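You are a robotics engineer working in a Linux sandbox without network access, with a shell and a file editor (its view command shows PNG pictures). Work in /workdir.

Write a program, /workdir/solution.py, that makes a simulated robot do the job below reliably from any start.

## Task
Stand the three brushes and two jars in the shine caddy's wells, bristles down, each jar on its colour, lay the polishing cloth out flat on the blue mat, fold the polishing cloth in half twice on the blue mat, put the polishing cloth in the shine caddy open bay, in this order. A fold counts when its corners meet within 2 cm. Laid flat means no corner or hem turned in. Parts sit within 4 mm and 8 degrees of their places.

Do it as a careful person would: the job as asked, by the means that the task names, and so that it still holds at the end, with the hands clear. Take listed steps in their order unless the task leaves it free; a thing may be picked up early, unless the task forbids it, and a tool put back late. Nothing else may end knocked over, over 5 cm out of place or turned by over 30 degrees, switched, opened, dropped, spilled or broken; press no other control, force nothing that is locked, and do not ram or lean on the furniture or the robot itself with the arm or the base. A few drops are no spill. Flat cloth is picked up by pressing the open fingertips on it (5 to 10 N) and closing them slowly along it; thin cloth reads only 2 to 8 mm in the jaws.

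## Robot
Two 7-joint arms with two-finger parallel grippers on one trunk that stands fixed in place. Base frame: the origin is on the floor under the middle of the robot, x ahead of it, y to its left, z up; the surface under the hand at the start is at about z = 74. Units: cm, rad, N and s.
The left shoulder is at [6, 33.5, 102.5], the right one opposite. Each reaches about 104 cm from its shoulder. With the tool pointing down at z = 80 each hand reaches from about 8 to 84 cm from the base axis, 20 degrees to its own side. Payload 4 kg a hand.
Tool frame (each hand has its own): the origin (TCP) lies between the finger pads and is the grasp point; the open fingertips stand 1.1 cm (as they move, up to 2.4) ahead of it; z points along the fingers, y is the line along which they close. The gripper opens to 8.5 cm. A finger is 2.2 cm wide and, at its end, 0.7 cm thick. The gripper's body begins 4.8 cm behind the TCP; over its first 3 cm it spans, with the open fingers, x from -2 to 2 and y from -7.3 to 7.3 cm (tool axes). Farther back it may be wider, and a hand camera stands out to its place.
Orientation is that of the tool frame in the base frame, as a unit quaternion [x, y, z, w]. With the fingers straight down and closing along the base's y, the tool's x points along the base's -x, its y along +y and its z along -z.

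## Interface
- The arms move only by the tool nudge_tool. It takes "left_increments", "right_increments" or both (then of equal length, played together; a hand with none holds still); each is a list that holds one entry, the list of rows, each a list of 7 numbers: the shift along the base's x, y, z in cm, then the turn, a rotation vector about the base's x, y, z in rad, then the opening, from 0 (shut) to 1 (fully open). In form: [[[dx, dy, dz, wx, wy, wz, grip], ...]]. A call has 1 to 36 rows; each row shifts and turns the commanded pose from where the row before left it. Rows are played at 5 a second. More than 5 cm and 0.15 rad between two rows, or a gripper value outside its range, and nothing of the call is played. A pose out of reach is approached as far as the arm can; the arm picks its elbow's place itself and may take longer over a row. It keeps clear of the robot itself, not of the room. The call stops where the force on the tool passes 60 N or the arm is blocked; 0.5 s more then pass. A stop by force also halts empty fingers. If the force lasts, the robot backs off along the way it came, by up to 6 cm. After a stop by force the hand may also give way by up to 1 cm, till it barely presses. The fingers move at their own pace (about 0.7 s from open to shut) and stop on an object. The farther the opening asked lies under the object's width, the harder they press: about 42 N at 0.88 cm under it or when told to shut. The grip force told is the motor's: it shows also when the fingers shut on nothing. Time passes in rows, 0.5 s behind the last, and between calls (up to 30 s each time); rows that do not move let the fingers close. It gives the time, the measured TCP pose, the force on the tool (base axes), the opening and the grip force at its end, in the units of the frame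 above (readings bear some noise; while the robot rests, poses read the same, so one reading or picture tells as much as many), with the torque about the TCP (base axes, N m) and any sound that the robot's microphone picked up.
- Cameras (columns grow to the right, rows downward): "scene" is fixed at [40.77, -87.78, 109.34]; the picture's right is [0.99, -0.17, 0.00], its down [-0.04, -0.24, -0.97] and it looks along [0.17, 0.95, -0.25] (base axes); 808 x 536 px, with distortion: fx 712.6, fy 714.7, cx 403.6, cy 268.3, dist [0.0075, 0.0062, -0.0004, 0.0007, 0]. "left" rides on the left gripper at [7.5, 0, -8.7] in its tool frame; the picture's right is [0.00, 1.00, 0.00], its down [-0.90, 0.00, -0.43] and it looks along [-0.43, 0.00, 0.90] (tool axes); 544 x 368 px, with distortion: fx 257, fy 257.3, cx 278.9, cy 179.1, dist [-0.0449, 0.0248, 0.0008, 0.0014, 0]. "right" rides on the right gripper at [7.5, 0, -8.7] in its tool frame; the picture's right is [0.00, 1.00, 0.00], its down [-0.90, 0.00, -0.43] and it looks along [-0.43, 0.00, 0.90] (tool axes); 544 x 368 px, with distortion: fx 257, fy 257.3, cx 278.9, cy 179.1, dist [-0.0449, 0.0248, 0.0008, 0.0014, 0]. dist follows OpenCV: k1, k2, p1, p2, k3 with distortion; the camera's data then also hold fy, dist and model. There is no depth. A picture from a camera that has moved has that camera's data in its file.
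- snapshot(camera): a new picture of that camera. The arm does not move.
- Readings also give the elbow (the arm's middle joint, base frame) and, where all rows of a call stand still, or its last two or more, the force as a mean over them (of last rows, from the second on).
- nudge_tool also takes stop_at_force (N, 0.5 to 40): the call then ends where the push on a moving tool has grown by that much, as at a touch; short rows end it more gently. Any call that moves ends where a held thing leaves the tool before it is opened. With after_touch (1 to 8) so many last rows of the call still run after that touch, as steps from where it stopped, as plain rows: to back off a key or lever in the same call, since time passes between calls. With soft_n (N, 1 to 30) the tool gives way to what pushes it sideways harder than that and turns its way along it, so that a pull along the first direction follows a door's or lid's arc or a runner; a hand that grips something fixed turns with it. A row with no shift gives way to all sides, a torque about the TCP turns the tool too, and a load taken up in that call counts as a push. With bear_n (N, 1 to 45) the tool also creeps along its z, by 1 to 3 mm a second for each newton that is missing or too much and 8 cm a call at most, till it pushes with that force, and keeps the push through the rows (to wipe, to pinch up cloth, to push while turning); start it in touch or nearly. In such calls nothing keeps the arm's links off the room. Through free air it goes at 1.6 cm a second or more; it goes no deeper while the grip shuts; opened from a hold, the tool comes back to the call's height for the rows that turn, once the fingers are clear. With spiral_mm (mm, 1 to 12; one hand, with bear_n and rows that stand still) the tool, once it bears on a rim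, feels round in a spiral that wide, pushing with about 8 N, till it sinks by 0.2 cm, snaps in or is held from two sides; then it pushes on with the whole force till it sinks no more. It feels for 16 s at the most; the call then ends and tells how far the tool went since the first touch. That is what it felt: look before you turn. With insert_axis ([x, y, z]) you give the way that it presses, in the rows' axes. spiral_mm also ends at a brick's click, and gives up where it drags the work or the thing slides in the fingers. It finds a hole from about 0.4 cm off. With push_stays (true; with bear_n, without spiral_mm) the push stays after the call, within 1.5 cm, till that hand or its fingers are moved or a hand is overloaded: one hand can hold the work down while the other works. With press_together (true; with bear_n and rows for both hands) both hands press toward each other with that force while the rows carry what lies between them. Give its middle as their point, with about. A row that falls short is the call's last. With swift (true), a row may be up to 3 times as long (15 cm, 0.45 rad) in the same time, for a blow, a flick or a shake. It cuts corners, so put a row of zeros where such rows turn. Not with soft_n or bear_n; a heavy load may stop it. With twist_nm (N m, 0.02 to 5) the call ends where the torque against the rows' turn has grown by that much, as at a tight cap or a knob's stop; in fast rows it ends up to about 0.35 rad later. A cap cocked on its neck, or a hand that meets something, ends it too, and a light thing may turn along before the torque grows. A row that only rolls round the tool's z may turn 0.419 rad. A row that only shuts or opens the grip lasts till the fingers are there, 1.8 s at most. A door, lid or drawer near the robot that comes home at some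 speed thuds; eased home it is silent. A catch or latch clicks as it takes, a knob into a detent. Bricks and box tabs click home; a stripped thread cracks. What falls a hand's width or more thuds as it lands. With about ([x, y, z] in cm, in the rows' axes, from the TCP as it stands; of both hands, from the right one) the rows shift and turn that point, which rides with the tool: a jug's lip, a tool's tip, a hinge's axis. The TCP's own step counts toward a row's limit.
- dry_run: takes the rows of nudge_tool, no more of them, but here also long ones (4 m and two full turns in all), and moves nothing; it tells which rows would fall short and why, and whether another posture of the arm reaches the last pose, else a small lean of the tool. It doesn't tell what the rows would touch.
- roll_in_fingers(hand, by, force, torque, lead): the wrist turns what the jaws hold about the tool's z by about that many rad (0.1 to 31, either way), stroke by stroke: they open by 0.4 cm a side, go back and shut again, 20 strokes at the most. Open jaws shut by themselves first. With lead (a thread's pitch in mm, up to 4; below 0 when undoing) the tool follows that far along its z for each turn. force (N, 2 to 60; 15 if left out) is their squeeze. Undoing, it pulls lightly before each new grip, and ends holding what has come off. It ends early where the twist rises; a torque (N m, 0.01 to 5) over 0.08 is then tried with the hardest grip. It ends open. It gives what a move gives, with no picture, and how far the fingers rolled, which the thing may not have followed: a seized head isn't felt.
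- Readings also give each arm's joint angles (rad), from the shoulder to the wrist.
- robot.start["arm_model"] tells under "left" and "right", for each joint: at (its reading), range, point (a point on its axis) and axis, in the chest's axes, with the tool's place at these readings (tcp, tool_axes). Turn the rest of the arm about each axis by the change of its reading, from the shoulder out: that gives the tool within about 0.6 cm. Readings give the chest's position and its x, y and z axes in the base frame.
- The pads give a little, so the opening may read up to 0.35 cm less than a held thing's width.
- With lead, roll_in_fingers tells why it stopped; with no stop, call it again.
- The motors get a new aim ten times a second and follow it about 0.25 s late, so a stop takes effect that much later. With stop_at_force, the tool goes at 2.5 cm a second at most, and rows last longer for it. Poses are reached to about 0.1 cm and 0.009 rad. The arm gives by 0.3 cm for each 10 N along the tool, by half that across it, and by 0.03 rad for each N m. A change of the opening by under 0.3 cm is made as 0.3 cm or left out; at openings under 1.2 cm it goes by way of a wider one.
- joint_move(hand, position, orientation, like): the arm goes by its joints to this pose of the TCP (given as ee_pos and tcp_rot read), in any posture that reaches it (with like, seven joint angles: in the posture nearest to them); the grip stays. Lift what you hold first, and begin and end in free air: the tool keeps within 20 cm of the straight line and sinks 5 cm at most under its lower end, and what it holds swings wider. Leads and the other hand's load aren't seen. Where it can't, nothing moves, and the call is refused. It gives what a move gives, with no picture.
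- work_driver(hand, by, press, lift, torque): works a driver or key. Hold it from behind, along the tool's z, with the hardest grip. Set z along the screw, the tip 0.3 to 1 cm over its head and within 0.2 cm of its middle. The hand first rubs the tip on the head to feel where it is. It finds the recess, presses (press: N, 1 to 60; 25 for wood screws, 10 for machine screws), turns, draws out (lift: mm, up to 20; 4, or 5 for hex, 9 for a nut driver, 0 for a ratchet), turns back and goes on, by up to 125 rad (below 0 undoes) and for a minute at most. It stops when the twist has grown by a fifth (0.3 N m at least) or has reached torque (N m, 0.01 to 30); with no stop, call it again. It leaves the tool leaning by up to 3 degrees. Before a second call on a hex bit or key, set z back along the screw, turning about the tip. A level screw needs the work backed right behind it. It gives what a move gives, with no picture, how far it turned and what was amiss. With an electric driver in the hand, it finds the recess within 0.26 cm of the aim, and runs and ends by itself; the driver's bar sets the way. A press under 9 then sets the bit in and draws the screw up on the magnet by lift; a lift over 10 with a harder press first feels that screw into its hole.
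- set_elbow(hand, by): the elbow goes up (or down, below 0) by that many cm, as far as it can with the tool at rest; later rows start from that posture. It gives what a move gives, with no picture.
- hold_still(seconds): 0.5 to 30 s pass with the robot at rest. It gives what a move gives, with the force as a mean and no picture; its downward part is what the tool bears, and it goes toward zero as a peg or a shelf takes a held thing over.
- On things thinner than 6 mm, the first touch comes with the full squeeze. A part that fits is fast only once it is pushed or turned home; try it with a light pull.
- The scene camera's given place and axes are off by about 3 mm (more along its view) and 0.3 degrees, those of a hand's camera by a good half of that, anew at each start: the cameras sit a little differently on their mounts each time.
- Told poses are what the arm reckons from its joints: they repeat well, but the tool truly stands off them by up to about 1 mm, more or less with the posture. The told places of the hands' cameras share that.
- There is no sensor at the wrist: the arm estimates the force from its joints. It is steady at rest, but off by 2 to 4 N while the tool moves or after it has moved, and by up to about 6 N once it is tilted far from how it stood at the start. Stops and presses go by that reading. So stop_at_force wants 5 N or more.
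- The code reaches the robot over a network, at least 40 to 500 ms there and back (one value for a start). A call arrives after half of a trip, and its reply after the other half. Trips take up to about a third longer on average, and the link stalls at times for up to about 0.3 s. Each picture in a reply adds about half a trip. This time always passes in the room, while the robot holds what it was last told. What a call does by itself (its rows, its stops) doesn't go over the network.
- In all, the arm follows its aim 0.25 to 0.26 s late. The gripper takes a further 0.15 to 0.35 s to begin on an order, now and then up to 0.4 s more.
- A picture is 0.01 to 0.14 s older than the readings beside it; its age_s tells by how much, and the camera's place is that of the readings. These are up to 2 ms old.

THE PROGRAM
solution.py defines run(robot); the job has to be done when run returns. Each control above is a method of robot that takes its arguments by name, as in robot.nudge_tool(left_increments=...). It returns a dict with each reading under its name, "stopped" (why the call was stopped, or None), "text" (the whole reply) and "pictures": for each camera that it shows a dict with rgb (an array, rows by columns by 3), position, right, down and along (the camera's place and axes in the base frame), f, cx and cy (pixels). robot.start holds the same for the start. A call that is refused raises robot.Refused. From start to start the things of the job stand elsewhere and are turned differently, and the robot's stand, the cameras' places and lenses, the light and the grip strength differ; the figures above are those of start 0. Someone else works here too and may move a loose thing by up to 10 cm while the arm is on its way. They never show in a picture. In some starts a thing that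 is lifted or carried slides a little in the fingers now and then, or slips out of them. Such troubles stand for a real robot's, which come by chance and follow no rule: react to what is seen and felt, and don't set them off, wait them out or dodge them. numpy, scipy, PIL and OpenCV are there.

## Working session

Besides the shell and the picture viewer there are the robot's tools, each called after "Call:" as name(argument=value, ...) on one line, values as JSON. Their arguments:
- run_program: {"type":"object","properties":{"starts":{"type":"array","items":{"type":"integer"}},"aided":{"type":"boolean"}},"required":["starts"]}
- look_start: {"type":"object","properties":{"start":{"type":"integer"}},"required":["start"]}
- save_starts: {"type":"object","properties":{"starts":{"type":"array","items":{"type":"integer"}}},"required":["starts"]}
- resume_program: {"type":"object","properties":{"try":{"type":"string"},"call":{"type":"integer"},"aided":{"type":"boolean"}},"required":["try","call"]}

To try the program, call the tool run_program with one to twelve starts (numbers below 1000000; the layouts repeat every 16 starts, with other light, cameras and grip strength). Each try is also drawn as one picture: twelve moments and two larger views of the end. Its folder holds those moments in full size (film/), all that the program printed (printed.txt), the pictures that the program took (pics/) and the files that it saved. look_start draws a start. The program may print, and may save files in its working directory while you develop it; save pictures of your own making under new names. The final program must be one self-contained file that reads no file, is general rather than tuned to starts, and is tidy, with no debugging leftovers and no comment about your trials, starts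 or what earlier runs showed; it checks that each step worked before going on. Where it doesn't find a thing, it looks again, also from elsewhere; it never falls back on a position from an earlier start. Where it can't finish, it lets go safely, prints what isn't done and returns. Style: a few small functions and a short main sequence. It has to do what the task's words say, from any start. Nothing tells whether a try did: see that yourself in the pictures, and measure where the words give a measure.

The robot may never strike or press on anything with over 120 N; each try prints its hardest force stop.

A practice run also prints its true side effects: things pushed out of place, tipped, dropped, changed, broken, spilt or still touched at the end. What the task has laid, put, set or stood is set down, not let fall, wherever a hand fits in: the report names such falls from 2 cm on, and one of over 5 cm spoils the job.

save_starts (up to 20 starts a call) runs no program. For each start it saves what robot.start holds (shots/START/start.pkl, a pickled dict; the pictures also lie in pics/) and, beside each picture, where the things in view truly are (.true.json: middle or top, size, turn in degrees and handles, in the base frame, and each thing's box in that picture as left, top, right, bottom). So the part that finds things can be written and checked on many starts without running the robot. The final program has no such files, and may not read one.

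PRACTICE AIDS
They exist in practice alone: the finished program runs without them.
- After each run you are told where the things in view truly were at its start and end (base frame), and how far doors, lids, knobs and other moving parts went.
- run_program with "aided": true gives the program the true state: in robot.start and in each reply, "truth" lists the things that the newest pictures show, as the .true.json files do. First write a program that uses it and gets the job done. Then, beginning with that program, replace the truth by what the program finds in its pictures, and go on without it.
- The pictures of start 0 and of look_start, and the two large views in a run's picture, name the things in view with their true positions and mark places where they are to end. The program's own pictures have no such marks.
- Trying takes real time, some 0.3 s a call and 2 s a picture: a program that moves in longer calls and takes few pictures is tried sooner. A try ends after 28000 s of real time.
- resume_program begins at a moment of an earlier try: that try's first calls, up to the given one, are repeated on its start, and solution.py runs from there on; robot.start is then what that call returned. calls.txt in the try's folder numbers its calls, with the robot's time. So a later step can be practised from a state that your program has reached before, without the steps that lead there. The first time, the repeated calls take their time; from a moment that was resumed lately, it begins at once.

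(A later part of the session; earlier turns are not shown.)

```bash
cd /workdir; cat src/fold.py; cat dev/e48.py
```

```text
# ---------------------------------------------------------------- folding the cloth and putting it away

OVERHANG = 1.95
DROOP_RADIUS = 2.3
GRIP_TILT = 76


def show_box(cloth, what):
    frame = cloth.frame()
    print("## box", what, frame.mean(0).round(1), sides_of(frame).round(1), cloth.distance(frame).round(1), np.round(sorted(cv2.minAreaRect(cloth.outline.astype(np.float32))[1]), 1), round(area(cloth.outline)), frame.round(1).tolist())


class End:
    """An end of the cloth that is taken by its faces: at both corners, or by the right hand alone at the left one."""

    def __init__(self, width, hands):
        self.width, self.hands = width, hands
        self.aside = {"left": width / 2 - 2.4, "right": (1.6 - width / 2) * (1 if hands == HANDS else -1)}
        self.lean = {"left": 48, "right": np.clip(40 - 1.4 * width, 5, 22) if hands == HANDS else 20}

    def pose(self, middle, height, tilt, yaw=0, gap=None, apart=0):
        """The hands with their pads in a plane tilted away from the robot; the middle may differ between the hands."""
        along, poses = at(np.sin(np.radians(tilt)) * heading(yaw), -np.cos(np.radians(tilt))), {}
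        for hand, spot in zip(HANDS, np.broadcast_to(middle, (2, 2))):
            tips = at(spot + (self.aside[hand] + SIDE[hand] * apart) * heading(yaw + 90), MAT + height)
            turn = aim(yaw - 90 * SIDE[hand], self.lean[hand], tilt * SIDE[hand])
            poses[hand] = (*tips_at(tips - 1.1 * np.sin(np.radians(self.lean[hand])) * along, turn), gap)
        return {hand: poses[hand] for hand in self.hands}

    def reachable(self, middle, height, tilt, yaw=0):
        """The same, tilted farther if the arms need it."""
        poses = [self.pose(middle, height, tilt + more, yaw) for more in range(40)]
        return next((pose for pose in poses if all(reaches(hand, *pose[hand][:2]) for hand in pose)), poses[-1])

    def leave(self, arms, middle, height, tilt, yaw=0):
        """Opens the fingers a little and draws them back off the cloth."""
        arms.move({hand: (None, None, 1.5) for hand in self.hands}, rest=1)
        back = middle - 3.5 * np.sin(np.radians(tilt + 10)) * heading(yaw)
        reach(arms, self.pose(back, height + 3 * np.cos(np.radians(tilt)), tilt, yaw), step=1)
        reach(arms, self.pose(back + 3 * heading(yaw), 18, 15, yaw, apart=4))


def beyond_edge(mat, ahead, y):
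    """The spots of the left and the right hand at this or these distances beyond the table's edge."""
    return np.column_stack([mat.edge + np.broadcast_to(ahead, 2), [y, y]])


def jutting(picture, mat, y):
    """How much cloth juts over the table's edge around this y, measured along its droop."""
    bends = np.arange(0, 5, 0.05) / DROOP_RADIUS
    curve = [mat.edge, y, MAT - DROOP_RADIUS] + DROOP_RADIUS * np.column_stack([-np.sin(bends), 0 * bends, np.cos(bends)])
    return 0.05 * np.median(green(sample(picture, [curve + [0, aside, 0] for aside in np.arange(-0.8, 0.9, 0.1)])).sum(1))


def slide(arms, spot, shift, by=0):
    """Presses the left hand's open fingertips on the flat cloth and takes it along by a shift and a turn."""
    lean = least_lean("left", [at(spot, MAT + 8), at(spot + shift, MAT + 8)], 0, 5)
    reach(arms, {"left": (tcp_over(spot, aim(-by / 2, lean), 8) + 5 * UP, aim(-by / 2, lean), 8)})
    touch(arms, "left", spot, aim(-by / 2, lean), 8, 2.5)
    start = arms.place["left"] - 0.25 * UP
    reach(arms, {"left": (start,)}, {"left": (start + at(shift, -0.05), aim(by / 2, lean))}, step=0.6, rest=1)
    reach(arms, {"left": (arms.place["left"] + 6 * UP,)})


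def look_from_edge(arms, mat, y):
    """The cloth as seen from straight above the table's edge."""
    return look_at_cloth(arms, mat, np.array([mat.edge + 10, y]))


def sides_at_edge(cloth, mat):
    """The y of the cloth's left and right side where it crosses the table's edge."""
    sides = cloth.outline[cloth.outline[:, 0] < max(mat.edge + 1, cloth.outline[:, 0].min() + 3), 1]
    return np.array([sides.max(), sides.min()])


def overhangs(cloth, mat):
    """How far the cloth's near end juts over the table's edge next to its left and its right corner."""
    rim = cloth.outline
    return mat.edge - np.array([rim[np.abs(rim[:, 1] - y) < 0.5, 0].min() for y in cloth.frame()[1:3, 1] + [-2, 2]])


def slide_to_edge(arms, mat, cloth):
    """Slides the flat cloth till its near hem juts evenly over the table's edge; the cloth as it then lies."""
    for _ in range(5):
        frame, juts = cloth.frame(), overhangs(cloth, mat)
        near, far = frame[1:3].mean(0), frame[[0, 3]].mean(0)
        shift, askew = juts.mean() - OVERHANG + 0.2, bearing([22, juts[0] - juts[1]])
        print("## overhang", juts, (mat.edge - frame[1:3, 0]).round(2))
        if juts.min() > 1.45 and juts.max() < 2.4:
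            return cloth
        if shift < -0.1:
            slide(arms, near + 4.5 * unit(far - near), np.array([shift - 0.3, 24 * np.radians(askew)]), -askew)
        else:
            slide(arms, far + 3.8 * unit(near - far), np.array([shift + 0.2 if abs(askew) < 2 else 4, 0]))
        cloth = look_from_edge(arms, mat, near[1])
        meet(arms, "slid")
    raise Failed("the cloth could not be slid to the table's edge")


def take_end(arms, mat, cloth, layers, hands=HANDS):
    """Lifts the end that juts over the table's edge with the lower fingers and shuts the upper ones on it."""
    sides, juts = sides_at_edge(cloth, mat), overhangs(cloth, mat)
    end, wide, push = End(sides[0] - sides[1], hands), 4.4 + 0.6 * layers, 0.2 * layers

    def pose(ahead, lower, gap, tilt=GRIP_TILT):
        """The lower fingertips this far beyond the table's edge and this high above it."""
        lead = 2.4 - tip_ahead(gap) + gap / 2 * np.cos(np.radians(GRIP_TILT))
        return end.pose(beyond_edge(mat, ahead + lead, sides.mean()), lower + 0.47 * gap, tilt, 0, gap)

    arms.raise_elbows(hands)
    reach(arms, pose(4, 15, wide, 35), pose(-1, 4, wide, 55), pose(-3.6, 1, wide, 66), step=3)
    reach(arms, pose(-3.7, -3, wide), pose(-0.3, -3, wide), rest=1, step=1.2)
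    reach(arms, *[pose(*stop) for stop in np.linspace((-0.3, -3, wide), (-0.5, 0.9, 2.6), 8)], pose(push - 0.5, 0.9, 2.6), rest=1, step=0.5)
    for hand in hands: arms.look(hand)
    arms.move({hand: (arms.place[hand] - 0.3 * UP, None, 0) for hand in hands}, rest=2)
    print("## w", arms.width("left"), arms.width("right"), "juts", juts, "sides", sides)
    for hand in hands: print("## tips", fingertips(arms, hand))
    meet(arms, "gripped")
    if not all(holds_cloth(arms, hand, 0.05 + 0.055 * layers) for hand in hands):
        end.leave(arms, beyond_edge(mat, push, sides.mean()), 2.2, GRIP_TILT)
        raise Failed("the fingers did not get all layers")
    return end, juts - 0.2


def fold_across(arms, mat, cloth):
    """Draws the cloth up over the table's edge till only its far hem juts out, and lays the near hem back on that."""
    end, depths = take_end(arms, mat, cloth, 1)
    y, far = np.clip(9, mat.middle[1] - 2, mat.left - 13.5), CLOTH_LONG - depths - OVERHANG - 2.35

    def follow(*stops, **options):
        reach(arms, *[end.reachable(beyond_edge(mat, ahead, y), height, tilt) for ahead, height, tilt in stops], **options)

    for _ in range(3):
        follow((2.5, 7, 60), (4, 20, 30), (-2.7, 34, 10), step=2, rest=3)
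        follow((-2.7, 26, 10), (5, 23, 5), (12, 19, 5), (20, 11, 5), step=1.5)
        follow((far, 7, 5), step=0.8, rest=1)
        meet(arms, "combed")
        follow((21, 12, 8), (13.6, 12.9, 8), (7.7, 9.6, 25), step=1.5, rest=1)
        sides = sides_at_edge(Cloth(arms.look("left"), mat), mat)
        follow((3.5, 5.5, 50), (1.5, 4, 70), step=1.2, rest=1)
        juts = np.array([jutting(arms.look(hand), mat, y + SIDE[hand] * (end.width / 2 - 4)) for hand in HANDS])
        print("## juts", juts, "sides", sides)
        meet(arms, "half")
        if np.abs(juts - OVERHANG).max() < 0.65 and abs(np.ptp(sides) - end.width) < 2:
            goal = beyond_edge(mat, depths - juts - 0.2, sides.mean())
            reach(arms, end.pose(goal, 1.8, 70), step=0.8, rest=1)
            meet(arms, "down")
            end.leave(arms, goal, 1.8, 70)
            return look_from_edge(arms, mat, y)
        far += np.clip(0.4 * (juts + juts.mean()) - 0.8 * OVERHANG, -1.5, 1.5)
    raise Failed("the cloth's far hem did not come to lie at the table's edge")


def pinch_rim(arms, grips, inward, gap, slope=0):
    """Each hand sets its open fingertips across the cloth's rim, pins it with the inner one and draws the outer one up."""
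    reach(arms, {hand: (tcp_over(spot, turn, gap) + 7 * UP, turn, gap) for hand, (spot, turn) in grips.items()})
    for hand, (spot, turn) in grips.items():
        touch(arms, hand, spot, turn, gap, 3.5)
    meet(arms, "touch")
    for hand in grips: arms.look(hand)
    arms.move(*[{hand: (arms.place[hand] + (gap - left) / 2 * at(inward, -slope) - 0.15 * UP, None, left) for hand in grips}
                for left in [*np.linspace(gap, 1.2, 5), 0]], rest=1)
    print("## w", [arms.width(hand) for hand in grips])
    reach(arms, {hand: (arms.place[hand] + 1.5 * UP,) for hand in grips})


def fold_sideways(arms, mat, cloth):
    """Takes the doubled cloth by the ends of its left side and lays that on the right side."""
    frame = cloth.frame()
    reach(arms, {"left": park("left", mat)})
    untwist_arms(arms, mat)
    take_end(arms, mat, cloth, 2, ("right",))
    pinch_rim(arms, {"left": (frame[0] - [1.7, 0.9], aim(0, 25))}, heading(-90), 3.2)
    meet(arms, "pinched")
    starts = np.array([fingertips(arms, hand)[:2] for hand in HANDS])
    goals = starts + [frame[3, 0] - frame[0, 0], 4 - CLOTH_SHORT]

    def pose(share, height, roll):
        turns = (aim(0, 25, np.clip(roll - 90, 0, 20)),
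                 Rotation.from_euler("xyz", [roll, 14, 20 - 35 * share], degrees=True) * aim(90, 0, -90))
        return {hand: tips_at(at(spot, MAT + height), turn) for hand, spot, turn in zip(HANDS, starts + share * (goals - starts), turns)}

    reach(arms, pose(0.13, 5, 45), pose(0.5, 8.5, 90), step=1.2, rest=1)
    meet(arms, "top")
    rim = Cloth(arms.look("left"), mat).outline
    far, near = (rim[np.abs(rim[:, 0] - x) < 1, 1].min(initial=y + 2) for x, y in zip((starts[0, 0] - 2, mat.near + 1.5), frame[[3, 2], 1]))
    print("## lower", near, far)
    goals[:, 1] = far + 1.8, near + 2.1
    reach(arms, pose(0.82, 6, 130), pose(1, 2.2, 160), step=1.2, rest=1)
    meet(arms, "down2")
    arms.move({"left": (None, None, 2.6), "right": (None, None, 1.5)}, rest=1)
    reach(arms, {hand: (arms.place[hand] - 3.5 * arms.turn[hand].apply(UP),) for hand in HANDS}, step=1)
    reach(arms, {"left": (arms.place["left"] + [0, 14, 14], aim(0, 20)), "right": (at([mat.edge, near - 6], MAT + 16), aim(0, 50))})
    return look_from_edge(arms, mat, near + 6)


def lay_packet(arms, end, spot, floor, yaw, height, tilt):
    """Lowers the hanging folded cloth and draws it towards the robot till the end held is over the spot."""
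    stops = (14, 20, 15), (14, 14, 15), (11, 12, 20), (4.5, 5.8, min(tilt + 8, 26)), (0, height, tilt)
    poses = [end.reachable(spot + ahead * heading(yaw), floor - MAT + height, tilt, yaw) for ahead, height, tilt in stops]
    reach(arms, poses[0], ease=True, step=3, rest=3)
    meet(arms, "hang")
    reach(arms, *poses[1:], step=1.2, rest=1)
    meet(arms, "laid")


def rest_on_mat(arms, mat, cloth):
    """Moves the folded cloth from the table's edge wholly on to the mat, lets go, and takes it again by the same end."""
    end, y = take_end(arms, mat, cloth, 4)[0], sides_at_edge(cloth, mat).mean()
    spot = np.array([mat.near + 6, np.clip(y, mat.middle[1] - 3, mat.middle[1] + 3)])
    reach(arms, *[end.pose(beyond_edge(mat, ahead, y), height, tilt) for ahead, height, tilt in ((2.5, 7, 60), (8, 15, 25), (13, 21, 15))], step=2)
    lay_packet(arms, end, spot, MAT, 0, 1.6, 28)
    end.leave(arms, spot, 1.6, 28)
    return look_at_cloth(arms, mat, spot + [6, 0])


def take_packet(arms, cloth):
    """Pinches all four layers of the folded cloth at both ends of its near side and lifts it."""
    rim, sides = cloth.outline, cloth.frame()[1:3, 1]
    end, grips = End(sides[0] - sides[1], HANDS), {}
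    for hand in HANDS:
        y = sides.mean() + end.aside[hand]
        spot = np.array([rim[np.abs(rim[:, 1] - y) < 1.5, 0].min() + 1.2, y])
        grips[hand] = spot, aim(-90 * SIDE[hand], end.lean[hand], 9 * SIDE[hand])
    pinch_rim(arms, grips, heading(0), 3.6, np.sin(np.radians(9)))
    meet(arms, "regripped")
    for hand in HANDS: arms.look(hand)
    spot = np.array([fingertips(arms, "right")[0], sides.mean()])
    end.aside = {hand: fingertips(arms, hand)[1] - spot[1] - 0.15 * SIDE[hand] for hand in HANDS}
    reach(arms, *[end.pose(spot + [ahead, 0], height, tilt) for ahead, height, tilt in ((0.5, 4, 10), (6, 13, 15), (12, 21, 15))], step=2)
    return end

def run(robot):
    arms = resume(robot)
    mat = Mat([70.7, 3.2], 20.8, 52.8, 48.78)
    arms.camera_shift = {'left': np.array([0.08, 0.32]), 'right': np.array([0.02, 0])}
    cloth = Cloth(arms.look('left'), mat)
    frame = cloth.frame()
    spot = frame[[0, 3]].mean(0) + [2.0, 0.8]
    turn = aim(0, 5)
    reach(arms, {'left': (tcp_over(spot, turn, 8) + 8 * UP, turn, 8)})
    touch(arms, 'left', spot, turn, 8, 2)
    start = arms.place['left'] + 0.08 * UP
    for d in (2, 3.5, 5.5, 9):
        reach(arms, {'left': (start - [d, 0, 0],)}, step=0.5)
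        meet(arms, f'pushed {d}')
    reach(arms, {'left': (arms.place['left'] + [1.5, 0, 0],)}, {'left': (arms.place['left'] + [1.5, 0, 8],)})
    cloth = look_from_edge(arms, mat, 3)
    meet(arms, 'end'); show_box(cloth, 'end')
```

```bash
cd /workdir; cat src/cloth.py
```

```text
# ---------------------------------------------------------------- seeing the cloth

CLOTH_LONG, CLOTH_SHORT = 33.0, 25.7
ROUNDS = 6
RING = np.array([heading(a) for a in range(0, 360, 4)])


class Mat:
    """The blue mat: the middle of its free part, the y of its left edge, and the x of its and the table's near edges."""

    def __init__(self, middle, left, near, edge):
        self.middle, self.left, self.near, self.edge = np.array(middle, float), left, near, edge

    def above(self, ahead, aside, height):
        return at(self.middle + [ahead, aside], MAT + height)


class Cloth:
    """The cloth as one picture from above shows it."""

    def __init__(self, picture, mat, z=MAT + 0.15):
        self.plan = Plan(picture, z, mat.middle - [29, 42], (mat.middle[0] + 26, mat.left + 2))
        self.mask = green(self.plan.rgb)
        found = self.plan.outlines(self.mask, 8)
        if not found:
            raise Failed("the cloth is not in sight")
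        self.outline, self.rims = found[0], np.vstack(found)

    def around(self, tips, radius):
        """Which points of a ring around each tip lie on the cloth."""
        return self.plan.lookup(self.mask, np.asarray(tips)[..., None, :] + radius * RING)

    def inward(self, tip):
        return unit(RING[self.around(tip, 3.0)].sum(0))

    def tip_along(self, way, near=None):
        """The farthest point along a direction, of the whole outline or of its part near a spot."""
        part = self.outline if near is None else self.rims[np.linalg.norm(self.rims - near, axis=1) < 4]
        if not len(part):
            raise Failed("the cloth's corner is not where it was")
        return part[np.argmax(part @ way)]

    def corner(self, ahead, aside):
        return self.tip_along(np.array([ahead, aside], float))

    def creases(self):
        """A map of how much the shading changes near each spot of the cloth."""
        shade = np.log(cv2.GaussianBlur(self.plan.rgb[..., 1].astype(np.float32) + 10, (0, 0), 1.5))
        inner = cv2.erode(self.mask.astype(np.uint8), disc(5)).astype(np.float32)
        change = np.hypot(*np.gradient(shade, self.plan.cell)) * inner
        return cv2.GaussianBlur(change, (0, 0), 12) / (cv2.GaussianBlur(inner, (0, 0), 12) + 1e-3)

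    def bluntness(self, tips):
        """How far the outline at each tip is from that of a square corner."""
        return sum(np.abs(self.around(tips, radius).mean(-1) - 0.26) for radius in (1.5, 3, 4.5))

    def distance(self, spots):
        return np.linalg.norm(np.asarray(spots)[:, None] - self.outline, axis=2).min(1)

    def across(self, ends):
        """The direction from the line between two tips into the cloth."""
        way = heading(bearing(ends["left"] - ends["right"]) + 90)
        return way * np.sign(way @ (self.outline.mean(0) - ends["left"]))

    def doubt(self, ends, length):
        """How unlike a bare hem of that length the outline between two tips is: a true one seldom scores over 3."""
        tips = np.array([ends["left"], ends["right"]])
        spots = np.linspace(*tips, 14)
        blunt = self.bluntness(tips).sum()
        creased = self.plan.lookup(self.creases(), spots[1:-1] + 1.5 * self.across(ends)).mean()
        return 0.5 * abs(np.linalg.norm(tips[0] - tips[1]) - length) + 0.5 * self.distance(spots).max() + 3 * blunt + 8 * creased

    def frame(self):
        """Where straight lines along the four sides meet: far left, near left, near right and far right."""
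        box = cv2.boxPoints(cv2.minAreaRect(self.outline.astype(np.float32)))
        box = sorted(box, key=lambda corner: bearing(corner - box.mean(0)) % 360)
        lines = []
        for start, end in zip(np.roll(box, 1, 0), box):
            along, aside = ((self.outline - (start + end) / 2) @ axes_of([0, 0, 0, bearing(end - start)]).T).T
            side = self.outline[(np.abs(along) < 0.38 * np.linalg.norm(end - start)) & (np.abs(aside) < 3.5)]
            dx, dy, x, y = cv2.fitLine((side if len(side) > 9 else np.array([start, end])).astype(np.float32), cv2.DIST_L1, 0, 0.01, 0.01)[:, 0]
            lines.append(np.cross([x, y, 1], [x + dx, y + dy, 1]))
        meetings = np.cross(lines, np.roll(lines, -1, 0))
        return meetings[:, :2] / meetings[:, 2:]


def park(hand, mat):
    """Beside the mat, looking across it."""
    return [50, mat.middle[1] + 30 * SIDE[hand], 102], aim(-30 * SIDE[hand], 30), OPEN


def survey(arms, hand, spot, height=36):
    """A picture from above the spot with the fingers out of the way."""
    yaw = np.clip(bearing(spot - shoulder(hand)[:2]), -20, 20)
    reach(arms, {hand: (at(spot - 0.36 * height * heading(yaw), MAT + height), aim(yaw, 30), OPEN)})
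    return arms.look(hand)


def table_edge(picture, near, y):
    """The x of the strongest step in colour in front of the mat."""
    plan = Plan(picture, TABLE, (near - 9, y - 15), (near - 1, y + 15))
    shade = np.log(cv2.GaussianBlur(plan.rgb, (0, 0), 1) + 10.0)
    return plan.xy[0, np.linalg.norm(np.median(shade[:, 4:] - shade[:, :-4], 0), axis=1).argmax() + 2, 0]


def find_mat(arms):
    for spot in ([70, 8], [66, 16], [66, -2]):
        picture = survey(arms, "left", np.array(spot, float))
        plan = Plan(picture, MAT, (42, -35), (100, 50), 0.2)
        for outline in plan.outlines(blue(plan.rgb), 300):
            size = np.ptp(outline, axis=0)
            print("mat", outline.min(0), outline.max(0))
            if 33 < size[0] < 41 and 26 < size[1] < 41:
                side = outline[np.abs(outline[:, 1] - outline[:, 1].max()) < 3]
                right = max(outline[np.abs(outline[:, 0] - x) < 1][:, 1].min() for x in side[:, 0].min() + np.array([3, 8]))
                near, (far, left) = side[:, 0].min(), side.max(0)
                return Mat([(near + far) / 2, (left + right) / 2], left, near, table_edge(picture, near, spot[1]))
    raise Failed("the blue mat was not found")


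def centre_cameras(arms, mat):
    """Corrects each hand camera's sideways place so that it sees the jaws on either side of the TCP."""
    reach(arms, {hand: (mat.above(-11, 9 * SIDE[hand], 14), aim(0, 25), 3) for hand in HANDS}, rest=1)
    across = np.arange(0.7, 2.3, 0.01)
    for hand in HANDS:
        picture, edges = arms.look(hand), []
        for side in (1, -1):
            grid = [[x, side * y, tip_ahead(3) - 0.1] for x in np.arange(-0.7, 0.8, 0.1) for y in across]
            shade = np.log(sample(picture, (arms.tcp(hand) + arms.turn[hand].apply(grid)).reshape(15, -1, 3)).max(2) + 12.0).mean(0)
            edges.append(side * across[5 + np.argmax(shade[:-10] - shade[10:])])
        print("## jaws", edges)
        arms.camera_shift[hand][0] -= np.mean(edges)


def feel_edge(arms, mat):
    """Touches the table's edge and corrects the left camera's place so that it sees the edge there."""
    spot = np.array([mat.edge - 2.6, mat.middle[1] + 8])
    reach(arms, {"left": (at(spot, MAT + 12), aim(), 0.1)}, {"left": (at(spot, TABLE + 1.2),)}, step=3)
    arms.move({"left": (arms.place["left"] + [3, 0, 0],)}, step=0.2, stop_at_force=5)
    print("## felt", arms.tcp("left")[0] + 1.1, "seen", mat.edge, arms.force("left"))
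    if arms.reading["stopped"]:
        error = mat.edge - arms.tcp("left")[0] - 1.1
        arms.camera_shift["left"][1] += error
        mat.edge, mat.middle[0] = mat.edge - error, mat.middle[0] - error
    reach(arms, {"left": (at(spot, TABLE + 1.2),)}, {"left": (at(spot, MAT + 14),)}, step=3)


def untwist_arms(arms, mat):
    if any(arms.twisted(hand) for hand in HANDS):
        arms.move({hand: (at(arms.place[hand][:2] + [0, 12 * SIDE[hand]], 102),) for hand in HANDS})
        for hand in filter(arms.twisted, HANDS):
            arms.untwist(hand, *park(hand, mat)[:2])


def look_at_cloth(arms, mat, spot=None):
    """The cloth as seen from above a spot, or else from above the middle of the mat."""
    untwist_arms(arms, mat)
    reach(arms, {"right": park("right", mat)})
    return Cloth(survey(arms, "left", mat.middle if spot is None else spot), mat)


# ---------------------------------------------------------------- handling the cloth

def reach(arms, *legs, **options):
    """A move that is finished with raised elbows if the arms fall short, and that must not lose the cloth."""
    if not arms.move(*legs, **options) and arms.fell_short():
        arms.raise_elbows()
        if not arms.move(legs[-1], **options) and arms.fell_short():
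            raise Failed("the hands cannot get there")
    if any(arms.gap[hand] == 0 and not holds_cloth(arms, hand) for hand in HANDS):
        raise Failed("the cloth slipped out of the fingers")


def holds_cloth(arms, hand, least=0.05):
    return arms.gap[hand] == 0 and arms.width(hand) > least


def fingertips(arms, hand):
    return arms.tcp(hand) + tip_ahead(0) * arms.turn[hand].apply(UP)


def tips_at(point, turn):
    """The pose that puts the shut fingertips at the point."""
    return point - tip_ahead(0) * turn.apply(UP), turn


def tcp_over(spot, turn, gap):
    """TCP at which the lowest part of the fingertips meets the mat at the spot."""
    across, along = turn.apply([1, 0, 0]), turn.apply(UP)
    place = at(spot, MAT) - tip_ahead(gap) * along + 1.1 * np.clip(across[2] / 0.4, -1, 1) * across
    place[2] = MAT - tip_ahead(gap) * along[2] + 1.1 * abs(across[2])
    return place


def touch(arms, hand, spot, turn, gap, height=1.2):
    """Lowers the open fingertips on to the spot from this height."""
    place = tcp_over(spot, turn, gap)
    reach(arms, {hand: (place + height * UP, turn, gap)})
    reach(arms, {hand: (place - 0.8 * UP,)}, step=0.3, stop_at_force=5)
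    print("   touch", round(arms.tcp(hand)[2] - place[2], 2))


def pinch(arms, hand, spot, turn, gap=3.2, press=0.2, height=1.2, least=0.05):
    """Presses the open fingertips on the cloth and closes them along it; True if they hold enough of it."""
    touch(arms, hand, spot, turn, gap, height)
    arms.move({hand: (arms.place[hand] - press * UP,)}, {hand: (None, None, 0)}, rest=1)
    arms.move({hand: (arms.place[hand] + (0.5 + press) * UP,)})
    print("## w", hand[0], arms.width(hand))
    if not holds_cloth(arms, hand, least):
        arms.move({hand: (None, None, gap)}, {hand: (arms.place[hand] + 2 * UP,)})
    return holds_cloth(arms, hand)


def let_go(arms, hands, gap=4.5):
    """Opens the fingers and draws them back, up and outwards."""
    arms.move({hand: (None, None, gap) for hand in hands}, rest=1)
    back = {hand: arms.place[hand] - 4 * arms.turn[hand].apply(UP) + UP for hand in hands}
    reach(arms, {hand: (back[hand],) for hand in hands}, {hand: (back[hand] + [-3, 5 * SIDE[hand], 10],) for hand in hands})


def pinch_turn(hand, spot, inward):
    """A turn of the tool that reaches the spot and closes about across the inward direction."""
    options = []
    for yaw in SIDE[hand] * np.arange(-95, 60, 5):
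        lean = least_lean(hand, [at(spot + 4 * unit(spot - shoulder(hand)[:2]), MAT + 8)], yaw, 18)
        if lean is not None:
            options.append((lean + 0.7 * abs(wrap(yaw - bearing(inward), 180)) + 0.1 * abs(yaw + 20 * SIDE[hand]), yaw, lean))
    if not options:
        raise Failed("the cloth lies out of reach")
    return aim(*min(options)[1:])


def take(arms, hand, mat, tip, inward, turn, grips):
    """Looks at a tip of the cloth from close by and tries the grips, each an offset from it and an opening."""
    for least, (offset, gap) in zip((0.145, 0.145, 0.05), grips):
        reach(arms, {hand: (tcp_over(tip + offset, turn, gap) + 3 * UP - 7 * turn.apply(UP), turn, gap)})
        tip = Cloth(arms.look(hand), mat).tip_along(-inward, tip)
        print("   tip", tip.round(1), inward.round(2), angles(turn).round())
        if pinch(arms, hand, tip + offset, turn, gap, 0.15, 3.5, least):
            return
    raise Failed("the cloth could not be pinched")


def take_tip(arms, hand, mat, cloth, tip):
    """Pinches a tip of the cloth from its two sides."""
    inward = cloth.inward(tip)
    arms.raise_elbows([hand])
    take(arms, hand, mat, tip, inward, pinch_turn(hand, tip, inward), [(1.3 * inward, 3.2), (1.7 * inward, 3.6), (2.2 * inward, 4.2)])


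def take_hem_end(arms, hand, mat, cloth, ends):
    """Pinches across a hem at one of its ends, so that the cloth leaves the fingers flat."""
    along, across = unit(ends[OTHER[hand]] - ends[hand]), cloth.across(ends)
    turn, inset = (aim(bearing(along), 25), 0.9) if along[0] > -0.7 else (aim(bearing(-along), 40), 2.0)
    grips = [(inset * along + 0.3 * across, 3.0), ((inset + 0.3) * along + 0.9 * across, 3.4), ((inset + 0.7) * along + 2 * across, 4.0)]
    take(arms, hand, mat, ends[hand], unit(along + across), turn, grips)


def pair(centre, span, left, right, line=90):
    """Both hands with the given turns, their fingertips this far apart along a line through the centre."""
    half = at(span / 2 * heading(line), 0)
    return {"left": tips_at(centre + half, left), "right": tips_at(centre - half, right)}


def abreast(centre, span, lean, toe_in=25):
    """The hands side by side, leaning away from the robot."""
    return pair(centre, span, aim(-toe_in, lean), aim(toe_in, lean))


def facing(centre, span, tilt, lean=25, line=90):
    """The hands side by side with their pads in one plane, which is tilted away from the robot."""
    return pair(centre, span, aim(line - 180, lean, tilt), aim(line, lean, -tilt), line)


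def in_line(centre, span, tilt):
    """The left hand beyond the right one, which is tilted to the left to make room for it."""
    return pair(centre, span, aim(0, 42), aim(0, 25, tilt), 0)


def held_span(arms):
    return np.linalg.norm(fingertips(arms, "left") - fingertips(arms, "right"))


def stretch(arms, pose, full, slack=33):
    """Lifts the cloth to a pose, given as a function of the span, and draws it out; the span that is just slack."""
    span = np.clip(held_span(arms), 12, min(full, slack))
    reach(arms, {hand: (arms.place[hand] + 6 * UP,) for hand in HANDS}, pose(span), step=3)
    if span < full - 0.3:
        reach(arms, pose(full), step=0.4, stop_at_force=5)
    return held_span(arms) - (1.0 if arms.reading["stopped"] else 0)


def pat(arms, paths, floor=MAT):
    """Each hand presses its shut fingertips straight down on its spots, one after the other."""
    turns = {hand: aim(0, least_lean(hand, [at(spot, MAT + 8) for spot in spots], 0, 5) or 50) for hand, spots in paths.items()}

    def over(index, height):
        return {hand: (tcp_over(spots[index], turns[hand], 0) + (floor - MAT + height) * UP, turns[hand], 0.1)
                for hand, spots in paths.items()}

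    reach(arms, over(0, 8))
    count = len(next(iter(paths.values())))
    reach(arms, *[over(index, height) for index in range(count) for height in (2.2, -0.1, -0.1, 2.2)], over(-1, 8), step=0.9)


def set_down(arms, mat):
    """Lays whatever the hands still hold on the mat and opens them."""
    holders = [hand for hand in HANDS if holds_cloth(arms, hand)][:1]
    others = [hand for hand in HANDS if hand not in holders]
    arms.move({hand: (None, None, 4.5) for hand in others}, rest=1)
    arms.move({hand: (at(arms.place[hand][:2] + [-3, 6 * SIDE[hand]], max(arms.place[hand][2], MAT + 20)),) for hand in others})
    for hand in holders:
        if arms.place[hand][2] > MAT + 9:
            arms.move({hand: (mat.above(-19, 0, 36), aim(-30 * SIDE[hand], 35))}, {hand: (mat.above(4, 0, 12),)}, {hand: (mat.above(4, 0, 4),)}, step=2)
        arms.move({hand: (None, None, 4.5)}, rest=1)
        arms.move({hand: (at(arms.place[hand], MAT + 20),)})


# ---------------------------------------------------------------- laying the cloth out

def lay_sideways(arms, mat, span):
    """Lets the cloth hang from the long edge held and draws it over the mat from left to right."""
    ahead, left = span / 2 - 14.5, mat.left - mat.middle[1]
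    reach(arms, in_line(mat.above(ahead, left - 3, 29), span, 40), step=3)
    reach(arms, in_line(mat.above(ahead, left, 27), span, 40), ease=True, rest=3)
    mark(arms, f"hanging {span:.1f}")
    reach(arms, in_line(mat.above(ahead, left, 23.5), span, 40), in_line(mat.above(ahead, left - 4, 22), span, 35),
          in_line(mat.above(ahead, -7.5, 3.5), span, 25), in_line(mat.above(ahead, -10.5, 1.2), span, 20), step=1.5)
    let_go(arms, HANDS, 2.6)


def lay_towards(arms, mat, span):
    """Lets the cloth hang from the short edge held and draws it over the mat, towards the robot."""
    reach(arms, facing(mat.above(18.5, 0, 35), span, 52), ease=True, rest=3, step=3)
    mark(arms, f"hanging {span:.1f}")
    reach(arms, facing(mat.above(18.5, 0, 31), span, 51), facing(mat.above(14.5, 0, 29.5), span, 46),
          facing(mat.above(0, 0, 15.5), span, 28), facing(mat.above(-12, 0, 3.5), span, 10),
          facing(mat.above(-15.6, 0, 1.0), span, 10), step=1.5)
    let_go(arms, HANDS, 3)


def take_neatest_corner(arms, mat, cloth, tried):
    """Pinches the tip that looks most like a lone corner and has not been tried; the hand that holds it."""
    tips = cloth.outline[::3]
    flaws = (cloth.bluntness(tips) + cloth.plan.lookup(cloth.creases(), tips)
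             + 0.1 * (tips[:, 0] - mat.middle[0] - 14).clip(0) + 9 * (tips[:, 0] < mat.edge + 1))
    tip = next((tip for tip in tips[np.argsort(flaws)] if apart(tip, tried, 4)), tips[0])
    tried.append(tip)
    hand = "left" if tip[1] > mat.middle[1] - 4 else "right"
    reach(arms, {OTHER[hand]: park(OTHER[hand], mat)})
    take_tip(arms, hand, mat, cloth, tip)
    return hand


def trail(arms, hand, mat):
    """Lets the cloth hang from one hand and draws it over the mat, so that its lowest corner trails; the way drawn."""
    side = SIDE[hand]
    reach(arms, {hand: (at(arms.place[hand], max(arms.place[hand][2], MAT + 17)),), OTHER[hand]: park(OTHER[hand], mat)})
    reach(arms, {hand: (mat.above(-13, -8 * side, 45), aim(-45 * side, 45))}, ease=True, rest=4)
    reach(arms, {hand: (mat.above(-8, -5 * side, 38),)}, {hand: (mat.above(16, 9 * side, 16), aim(-40 * side, 42))}, step=2)
    return unit([29, 17 * side])


def take_diagonal(arms, mat, holder):
    """From one tip in a hand to two opposite corners, one in each hand; the span between them."""
    for _ in range(4):
        way, taker = trail(arms, holder, mat), OTHER[holder]
        yaw = -45 * SIDE[taker]
        reach(arms, {taker: (mat.above(-7, 0, 24) - at(8 * heading(yaw), 0), aim(yaw, 28), OPEN)})
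        cloth = Cloth(arms.look(taker), mat)
        tip = cloth.tip_along(-way)
        length = np.linalg.norm(fingertips(arms, holder) - at(tip, MAT))
        mark(arms, f"trailed {length:.1f}")
        take_tip(arms, taker, mat, cloth, tip)
        span = stretch(arms, lambda span: abreast(mat.above(2, 0, 25), span, 40), 43)
        mark(arms, f"diagonal {span:.1f}")
        if span > 34.8:
            break
        arms.move({holder: (None, None, 4.0)}, rest=1)
        holder = taker
    else:
        raise Failed("the cloth does not open")
    return span


def take_short_edge(arms, mat, span):
    """Lays the cloth down from its diagonal and moves one hand to the corner that is nearer to the other hand."""
    reach(arms, abreast(mat.above(15, 0, 22), span - 1, 42), ease=True, rest=2)
    reach(arms, abreast(mat.above(11, 0, 17), span - 1, 42), abreast(mat.above(-3, 0, 7), span - 2, 42),
          abreast(mat.above(-13, 0, 3), min(span - 2, 33), 45), step=2)
    mark(arms, "laid diagonal")
    tip = max((Cloth(arms.look(hand), mat).corner(1, 0) for hand in HANDS), key=lambda tip: tip[0])
    free = "right" if tip[1] > mat.middle[1] else "left"
    let_go(arms, [free])
    cloth = Cloth(survey(arms, free, mat.middle + [0, 3 * SIDE[free]], 26), mat)
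    take_tip(arms, free, mat, cloth, cloth.tip_along(heading(0), tip))
    mark(arms, "took corner")


def open_up(arms, mat, cloth, tried):
    """Works the hands to the ends of a short edge and draws the cloth over the mat, away from the robot."""
    take_short_edge(arms, mat, take_diagonal(arms, mat, take_neatest_corner(arms, mat, cloth, tried)))
    span = stretch(arms, lambda span: abreast(mat.above(-6, 0, 36), span, 40), 33, 18)
    mark(arms, f"edge {span:.1f}")
    reach(arms, abreast(mat.above(-19, 0, 35), span, 20), ease=True, rest=4)
    reach(arms, abreast(mat.above(-19, 0, 31.5), span, 20), abreast(mat.above(-15, 0, 30), span, 20),
          abreast(mat.above(-2, 0, 18), span, 35, 15), abreast(mat.above(11, 0, 5.5), span, 35, 0),
          abreast(mat.above(14.5, 0, 1.8), span, 38, 0), step=1.5)
    let_go(arms, HANDS)


def lay_by_near_hem(arms, mat, cloth, ends):
    for hand in HANDS:
        take_hem_end(arms, hand, mat, cloth, ends)
    mark(arms, f"took near {held_span(arms):.1f}")
    lay_towards(arms, mat, stretch(arms, lambda span: facing(mat.above(-5, 0, 36), span, 20), CLOTH_SHORT - 4.7))


def lay_by_side_hem(arms, mat, cloth, ends):
    reach(arms, {"left": park("left", mat)})
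    take_hem_end(arms, "right", mat, cloth, ends)
    reach(arms, {"right": tips_at(fingertips(arms, "right") + [0, 0, 3.5], aim(0, 25, 40))})
    take_hem_end(arms, "left", mat, cloth, ends)
    mark(arms, f"took side {held_span(arms):.1f}")
    lay_sideways(arms, mat, stretch(arms, lambda span: in_line(mat.above(0, 6, 28), span, 40), CLOTH_LONG - 4.2))


def sides_of(frame):
    return np.linalg.norm(frame - np.roll(frame, -1, 0), axis=1)


def lies_flat(cloth, mat, slack=1.0):
    """Whether the outline is that of the whole cloth, with straight sides and all corners, lengthwise on the mat."""
    frame = cloth.frame()
    sides = sides_of(frame)
    dents = cloth.distance(np.vstack(np.linspace(frame, np.roll(frame, -1, 0), 12)[2:-2]))
    beyond = np.abs(frame - mat.middle) - [18.5, mat.left - mat.middle[1]]
    if slack == 1: print("## flat?", frame.mean(0).round(1), sides.round(1), cloth.distance(frame).round(1), dents.max().round(1), beyond.max().round(1), round(area(cloth.outline)))
    return (np.all(sides > np.array([CLOTH_LONG, CLOTH_SHORT] * 2) - slack * np.array([1.4, 0.9] * 2)) and beyond.max() < 1.0
            and cloth.distance(frame).max() < 1.2 * slack and dents.max() < 0.8 * slack
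            and area(cloth.outline) > (1 - 0.06 * slack) * CLOTH_LONG * CLOTH_SHORT)


def press_corners(arms, cloth):
    frame = cloth.frame()
    paths = [[corner + depth * unit(np.sign(frame.mean(0) - corner)) for depth in (3.6, 2.2, 0.8)] for corner in frame]
    pat(arms, {"left": paths[0], "right": paths[3]})
    pat(arms, {"left": paths[1], "right": paths[2]})


def best_hem(cloth, mat, stale):
    """The name and the ends of the barest hem within reach, leaving out the stale ones."""
    ends = {"near": {"left": cloth.corner(-1, 1), "right": cloth.corner(-1, -1)},
            "left": {"left": cloth.corner(1, 1), "right": cloth.corner(-1, 1)},
            "right": {"left": cloth.corner(1, -1), "right": cloth.corner(-1, -1)}}
    doubts = {name: cloth.doubt(tips, CLOTH_SHORT - 0.4 if name == "near" else CLOTH_LONG - 0.5) for name, tips in ends.items()}
    print("## doubts", *np.round(list(doubts.values()), 1), stale)
    bare = [name for name, tips in ends.items() if name not in stale and doubts[name] < 4.2
            and mat.edge + 1 < min(tips["left"][0], tips["right"][0]) and tips["right"][0] < mat.middle[0] - 5
            and abs(wrap(bearing(tips["left"] - tips["right"]) - 90 * (name == "near"))) < 35]
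    name = min(bare, key=doubts.get, default=None)
    return name, ends.get(name)


def spread(arms, mat):
    """Lifts and lays out the cloth until it lies flat with its long sides pointing away from the robot."""
    tried, stale, hem, before = [], [], None, 0
    for _ in range(ROUNDS):
        try:
            cloth = look_at_cloth(arms, mat)
            mark(arms, "look")
            if lies_flat(cloth, mat, 2.2):
                print("## STEP pat"); lies_flat(cloth, mat)
                press_corners(arms, cloth)
                cloth = look_at_cloth(arms, mat)
                mark(arms, "look")
            if lies_flat(cloth, mat):
                print("## STEP flat")
                return cloth
            share = area(cloth.outline) / (CLOTH_LONG * CLOTH_SHORT)
            stale = [] if not hem or share > before + 0.05 else [hem] + stale * (share < 0.88)
            (hem, ends), before = best_hem(cloth, mat, stale), share
            print(f"## STEP {hem}")
            arms.raise_elbows()
            if hem:
                (lay_by_near_hem if hem == "near" else lay_by_side_hem)(arms, mat, cloth, ends)
            else:
                open_up(arms, mat, cloth, tried)
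        except Failed as trouble:
            print("## trouble", trouble)
            set_down(arms, mat)
    cloth = look_at_cloth(arms, mat); mark(arms, "look"); lies_flat(cloth, mat)
    raise Failed("the cloth could not be laid flat")
```

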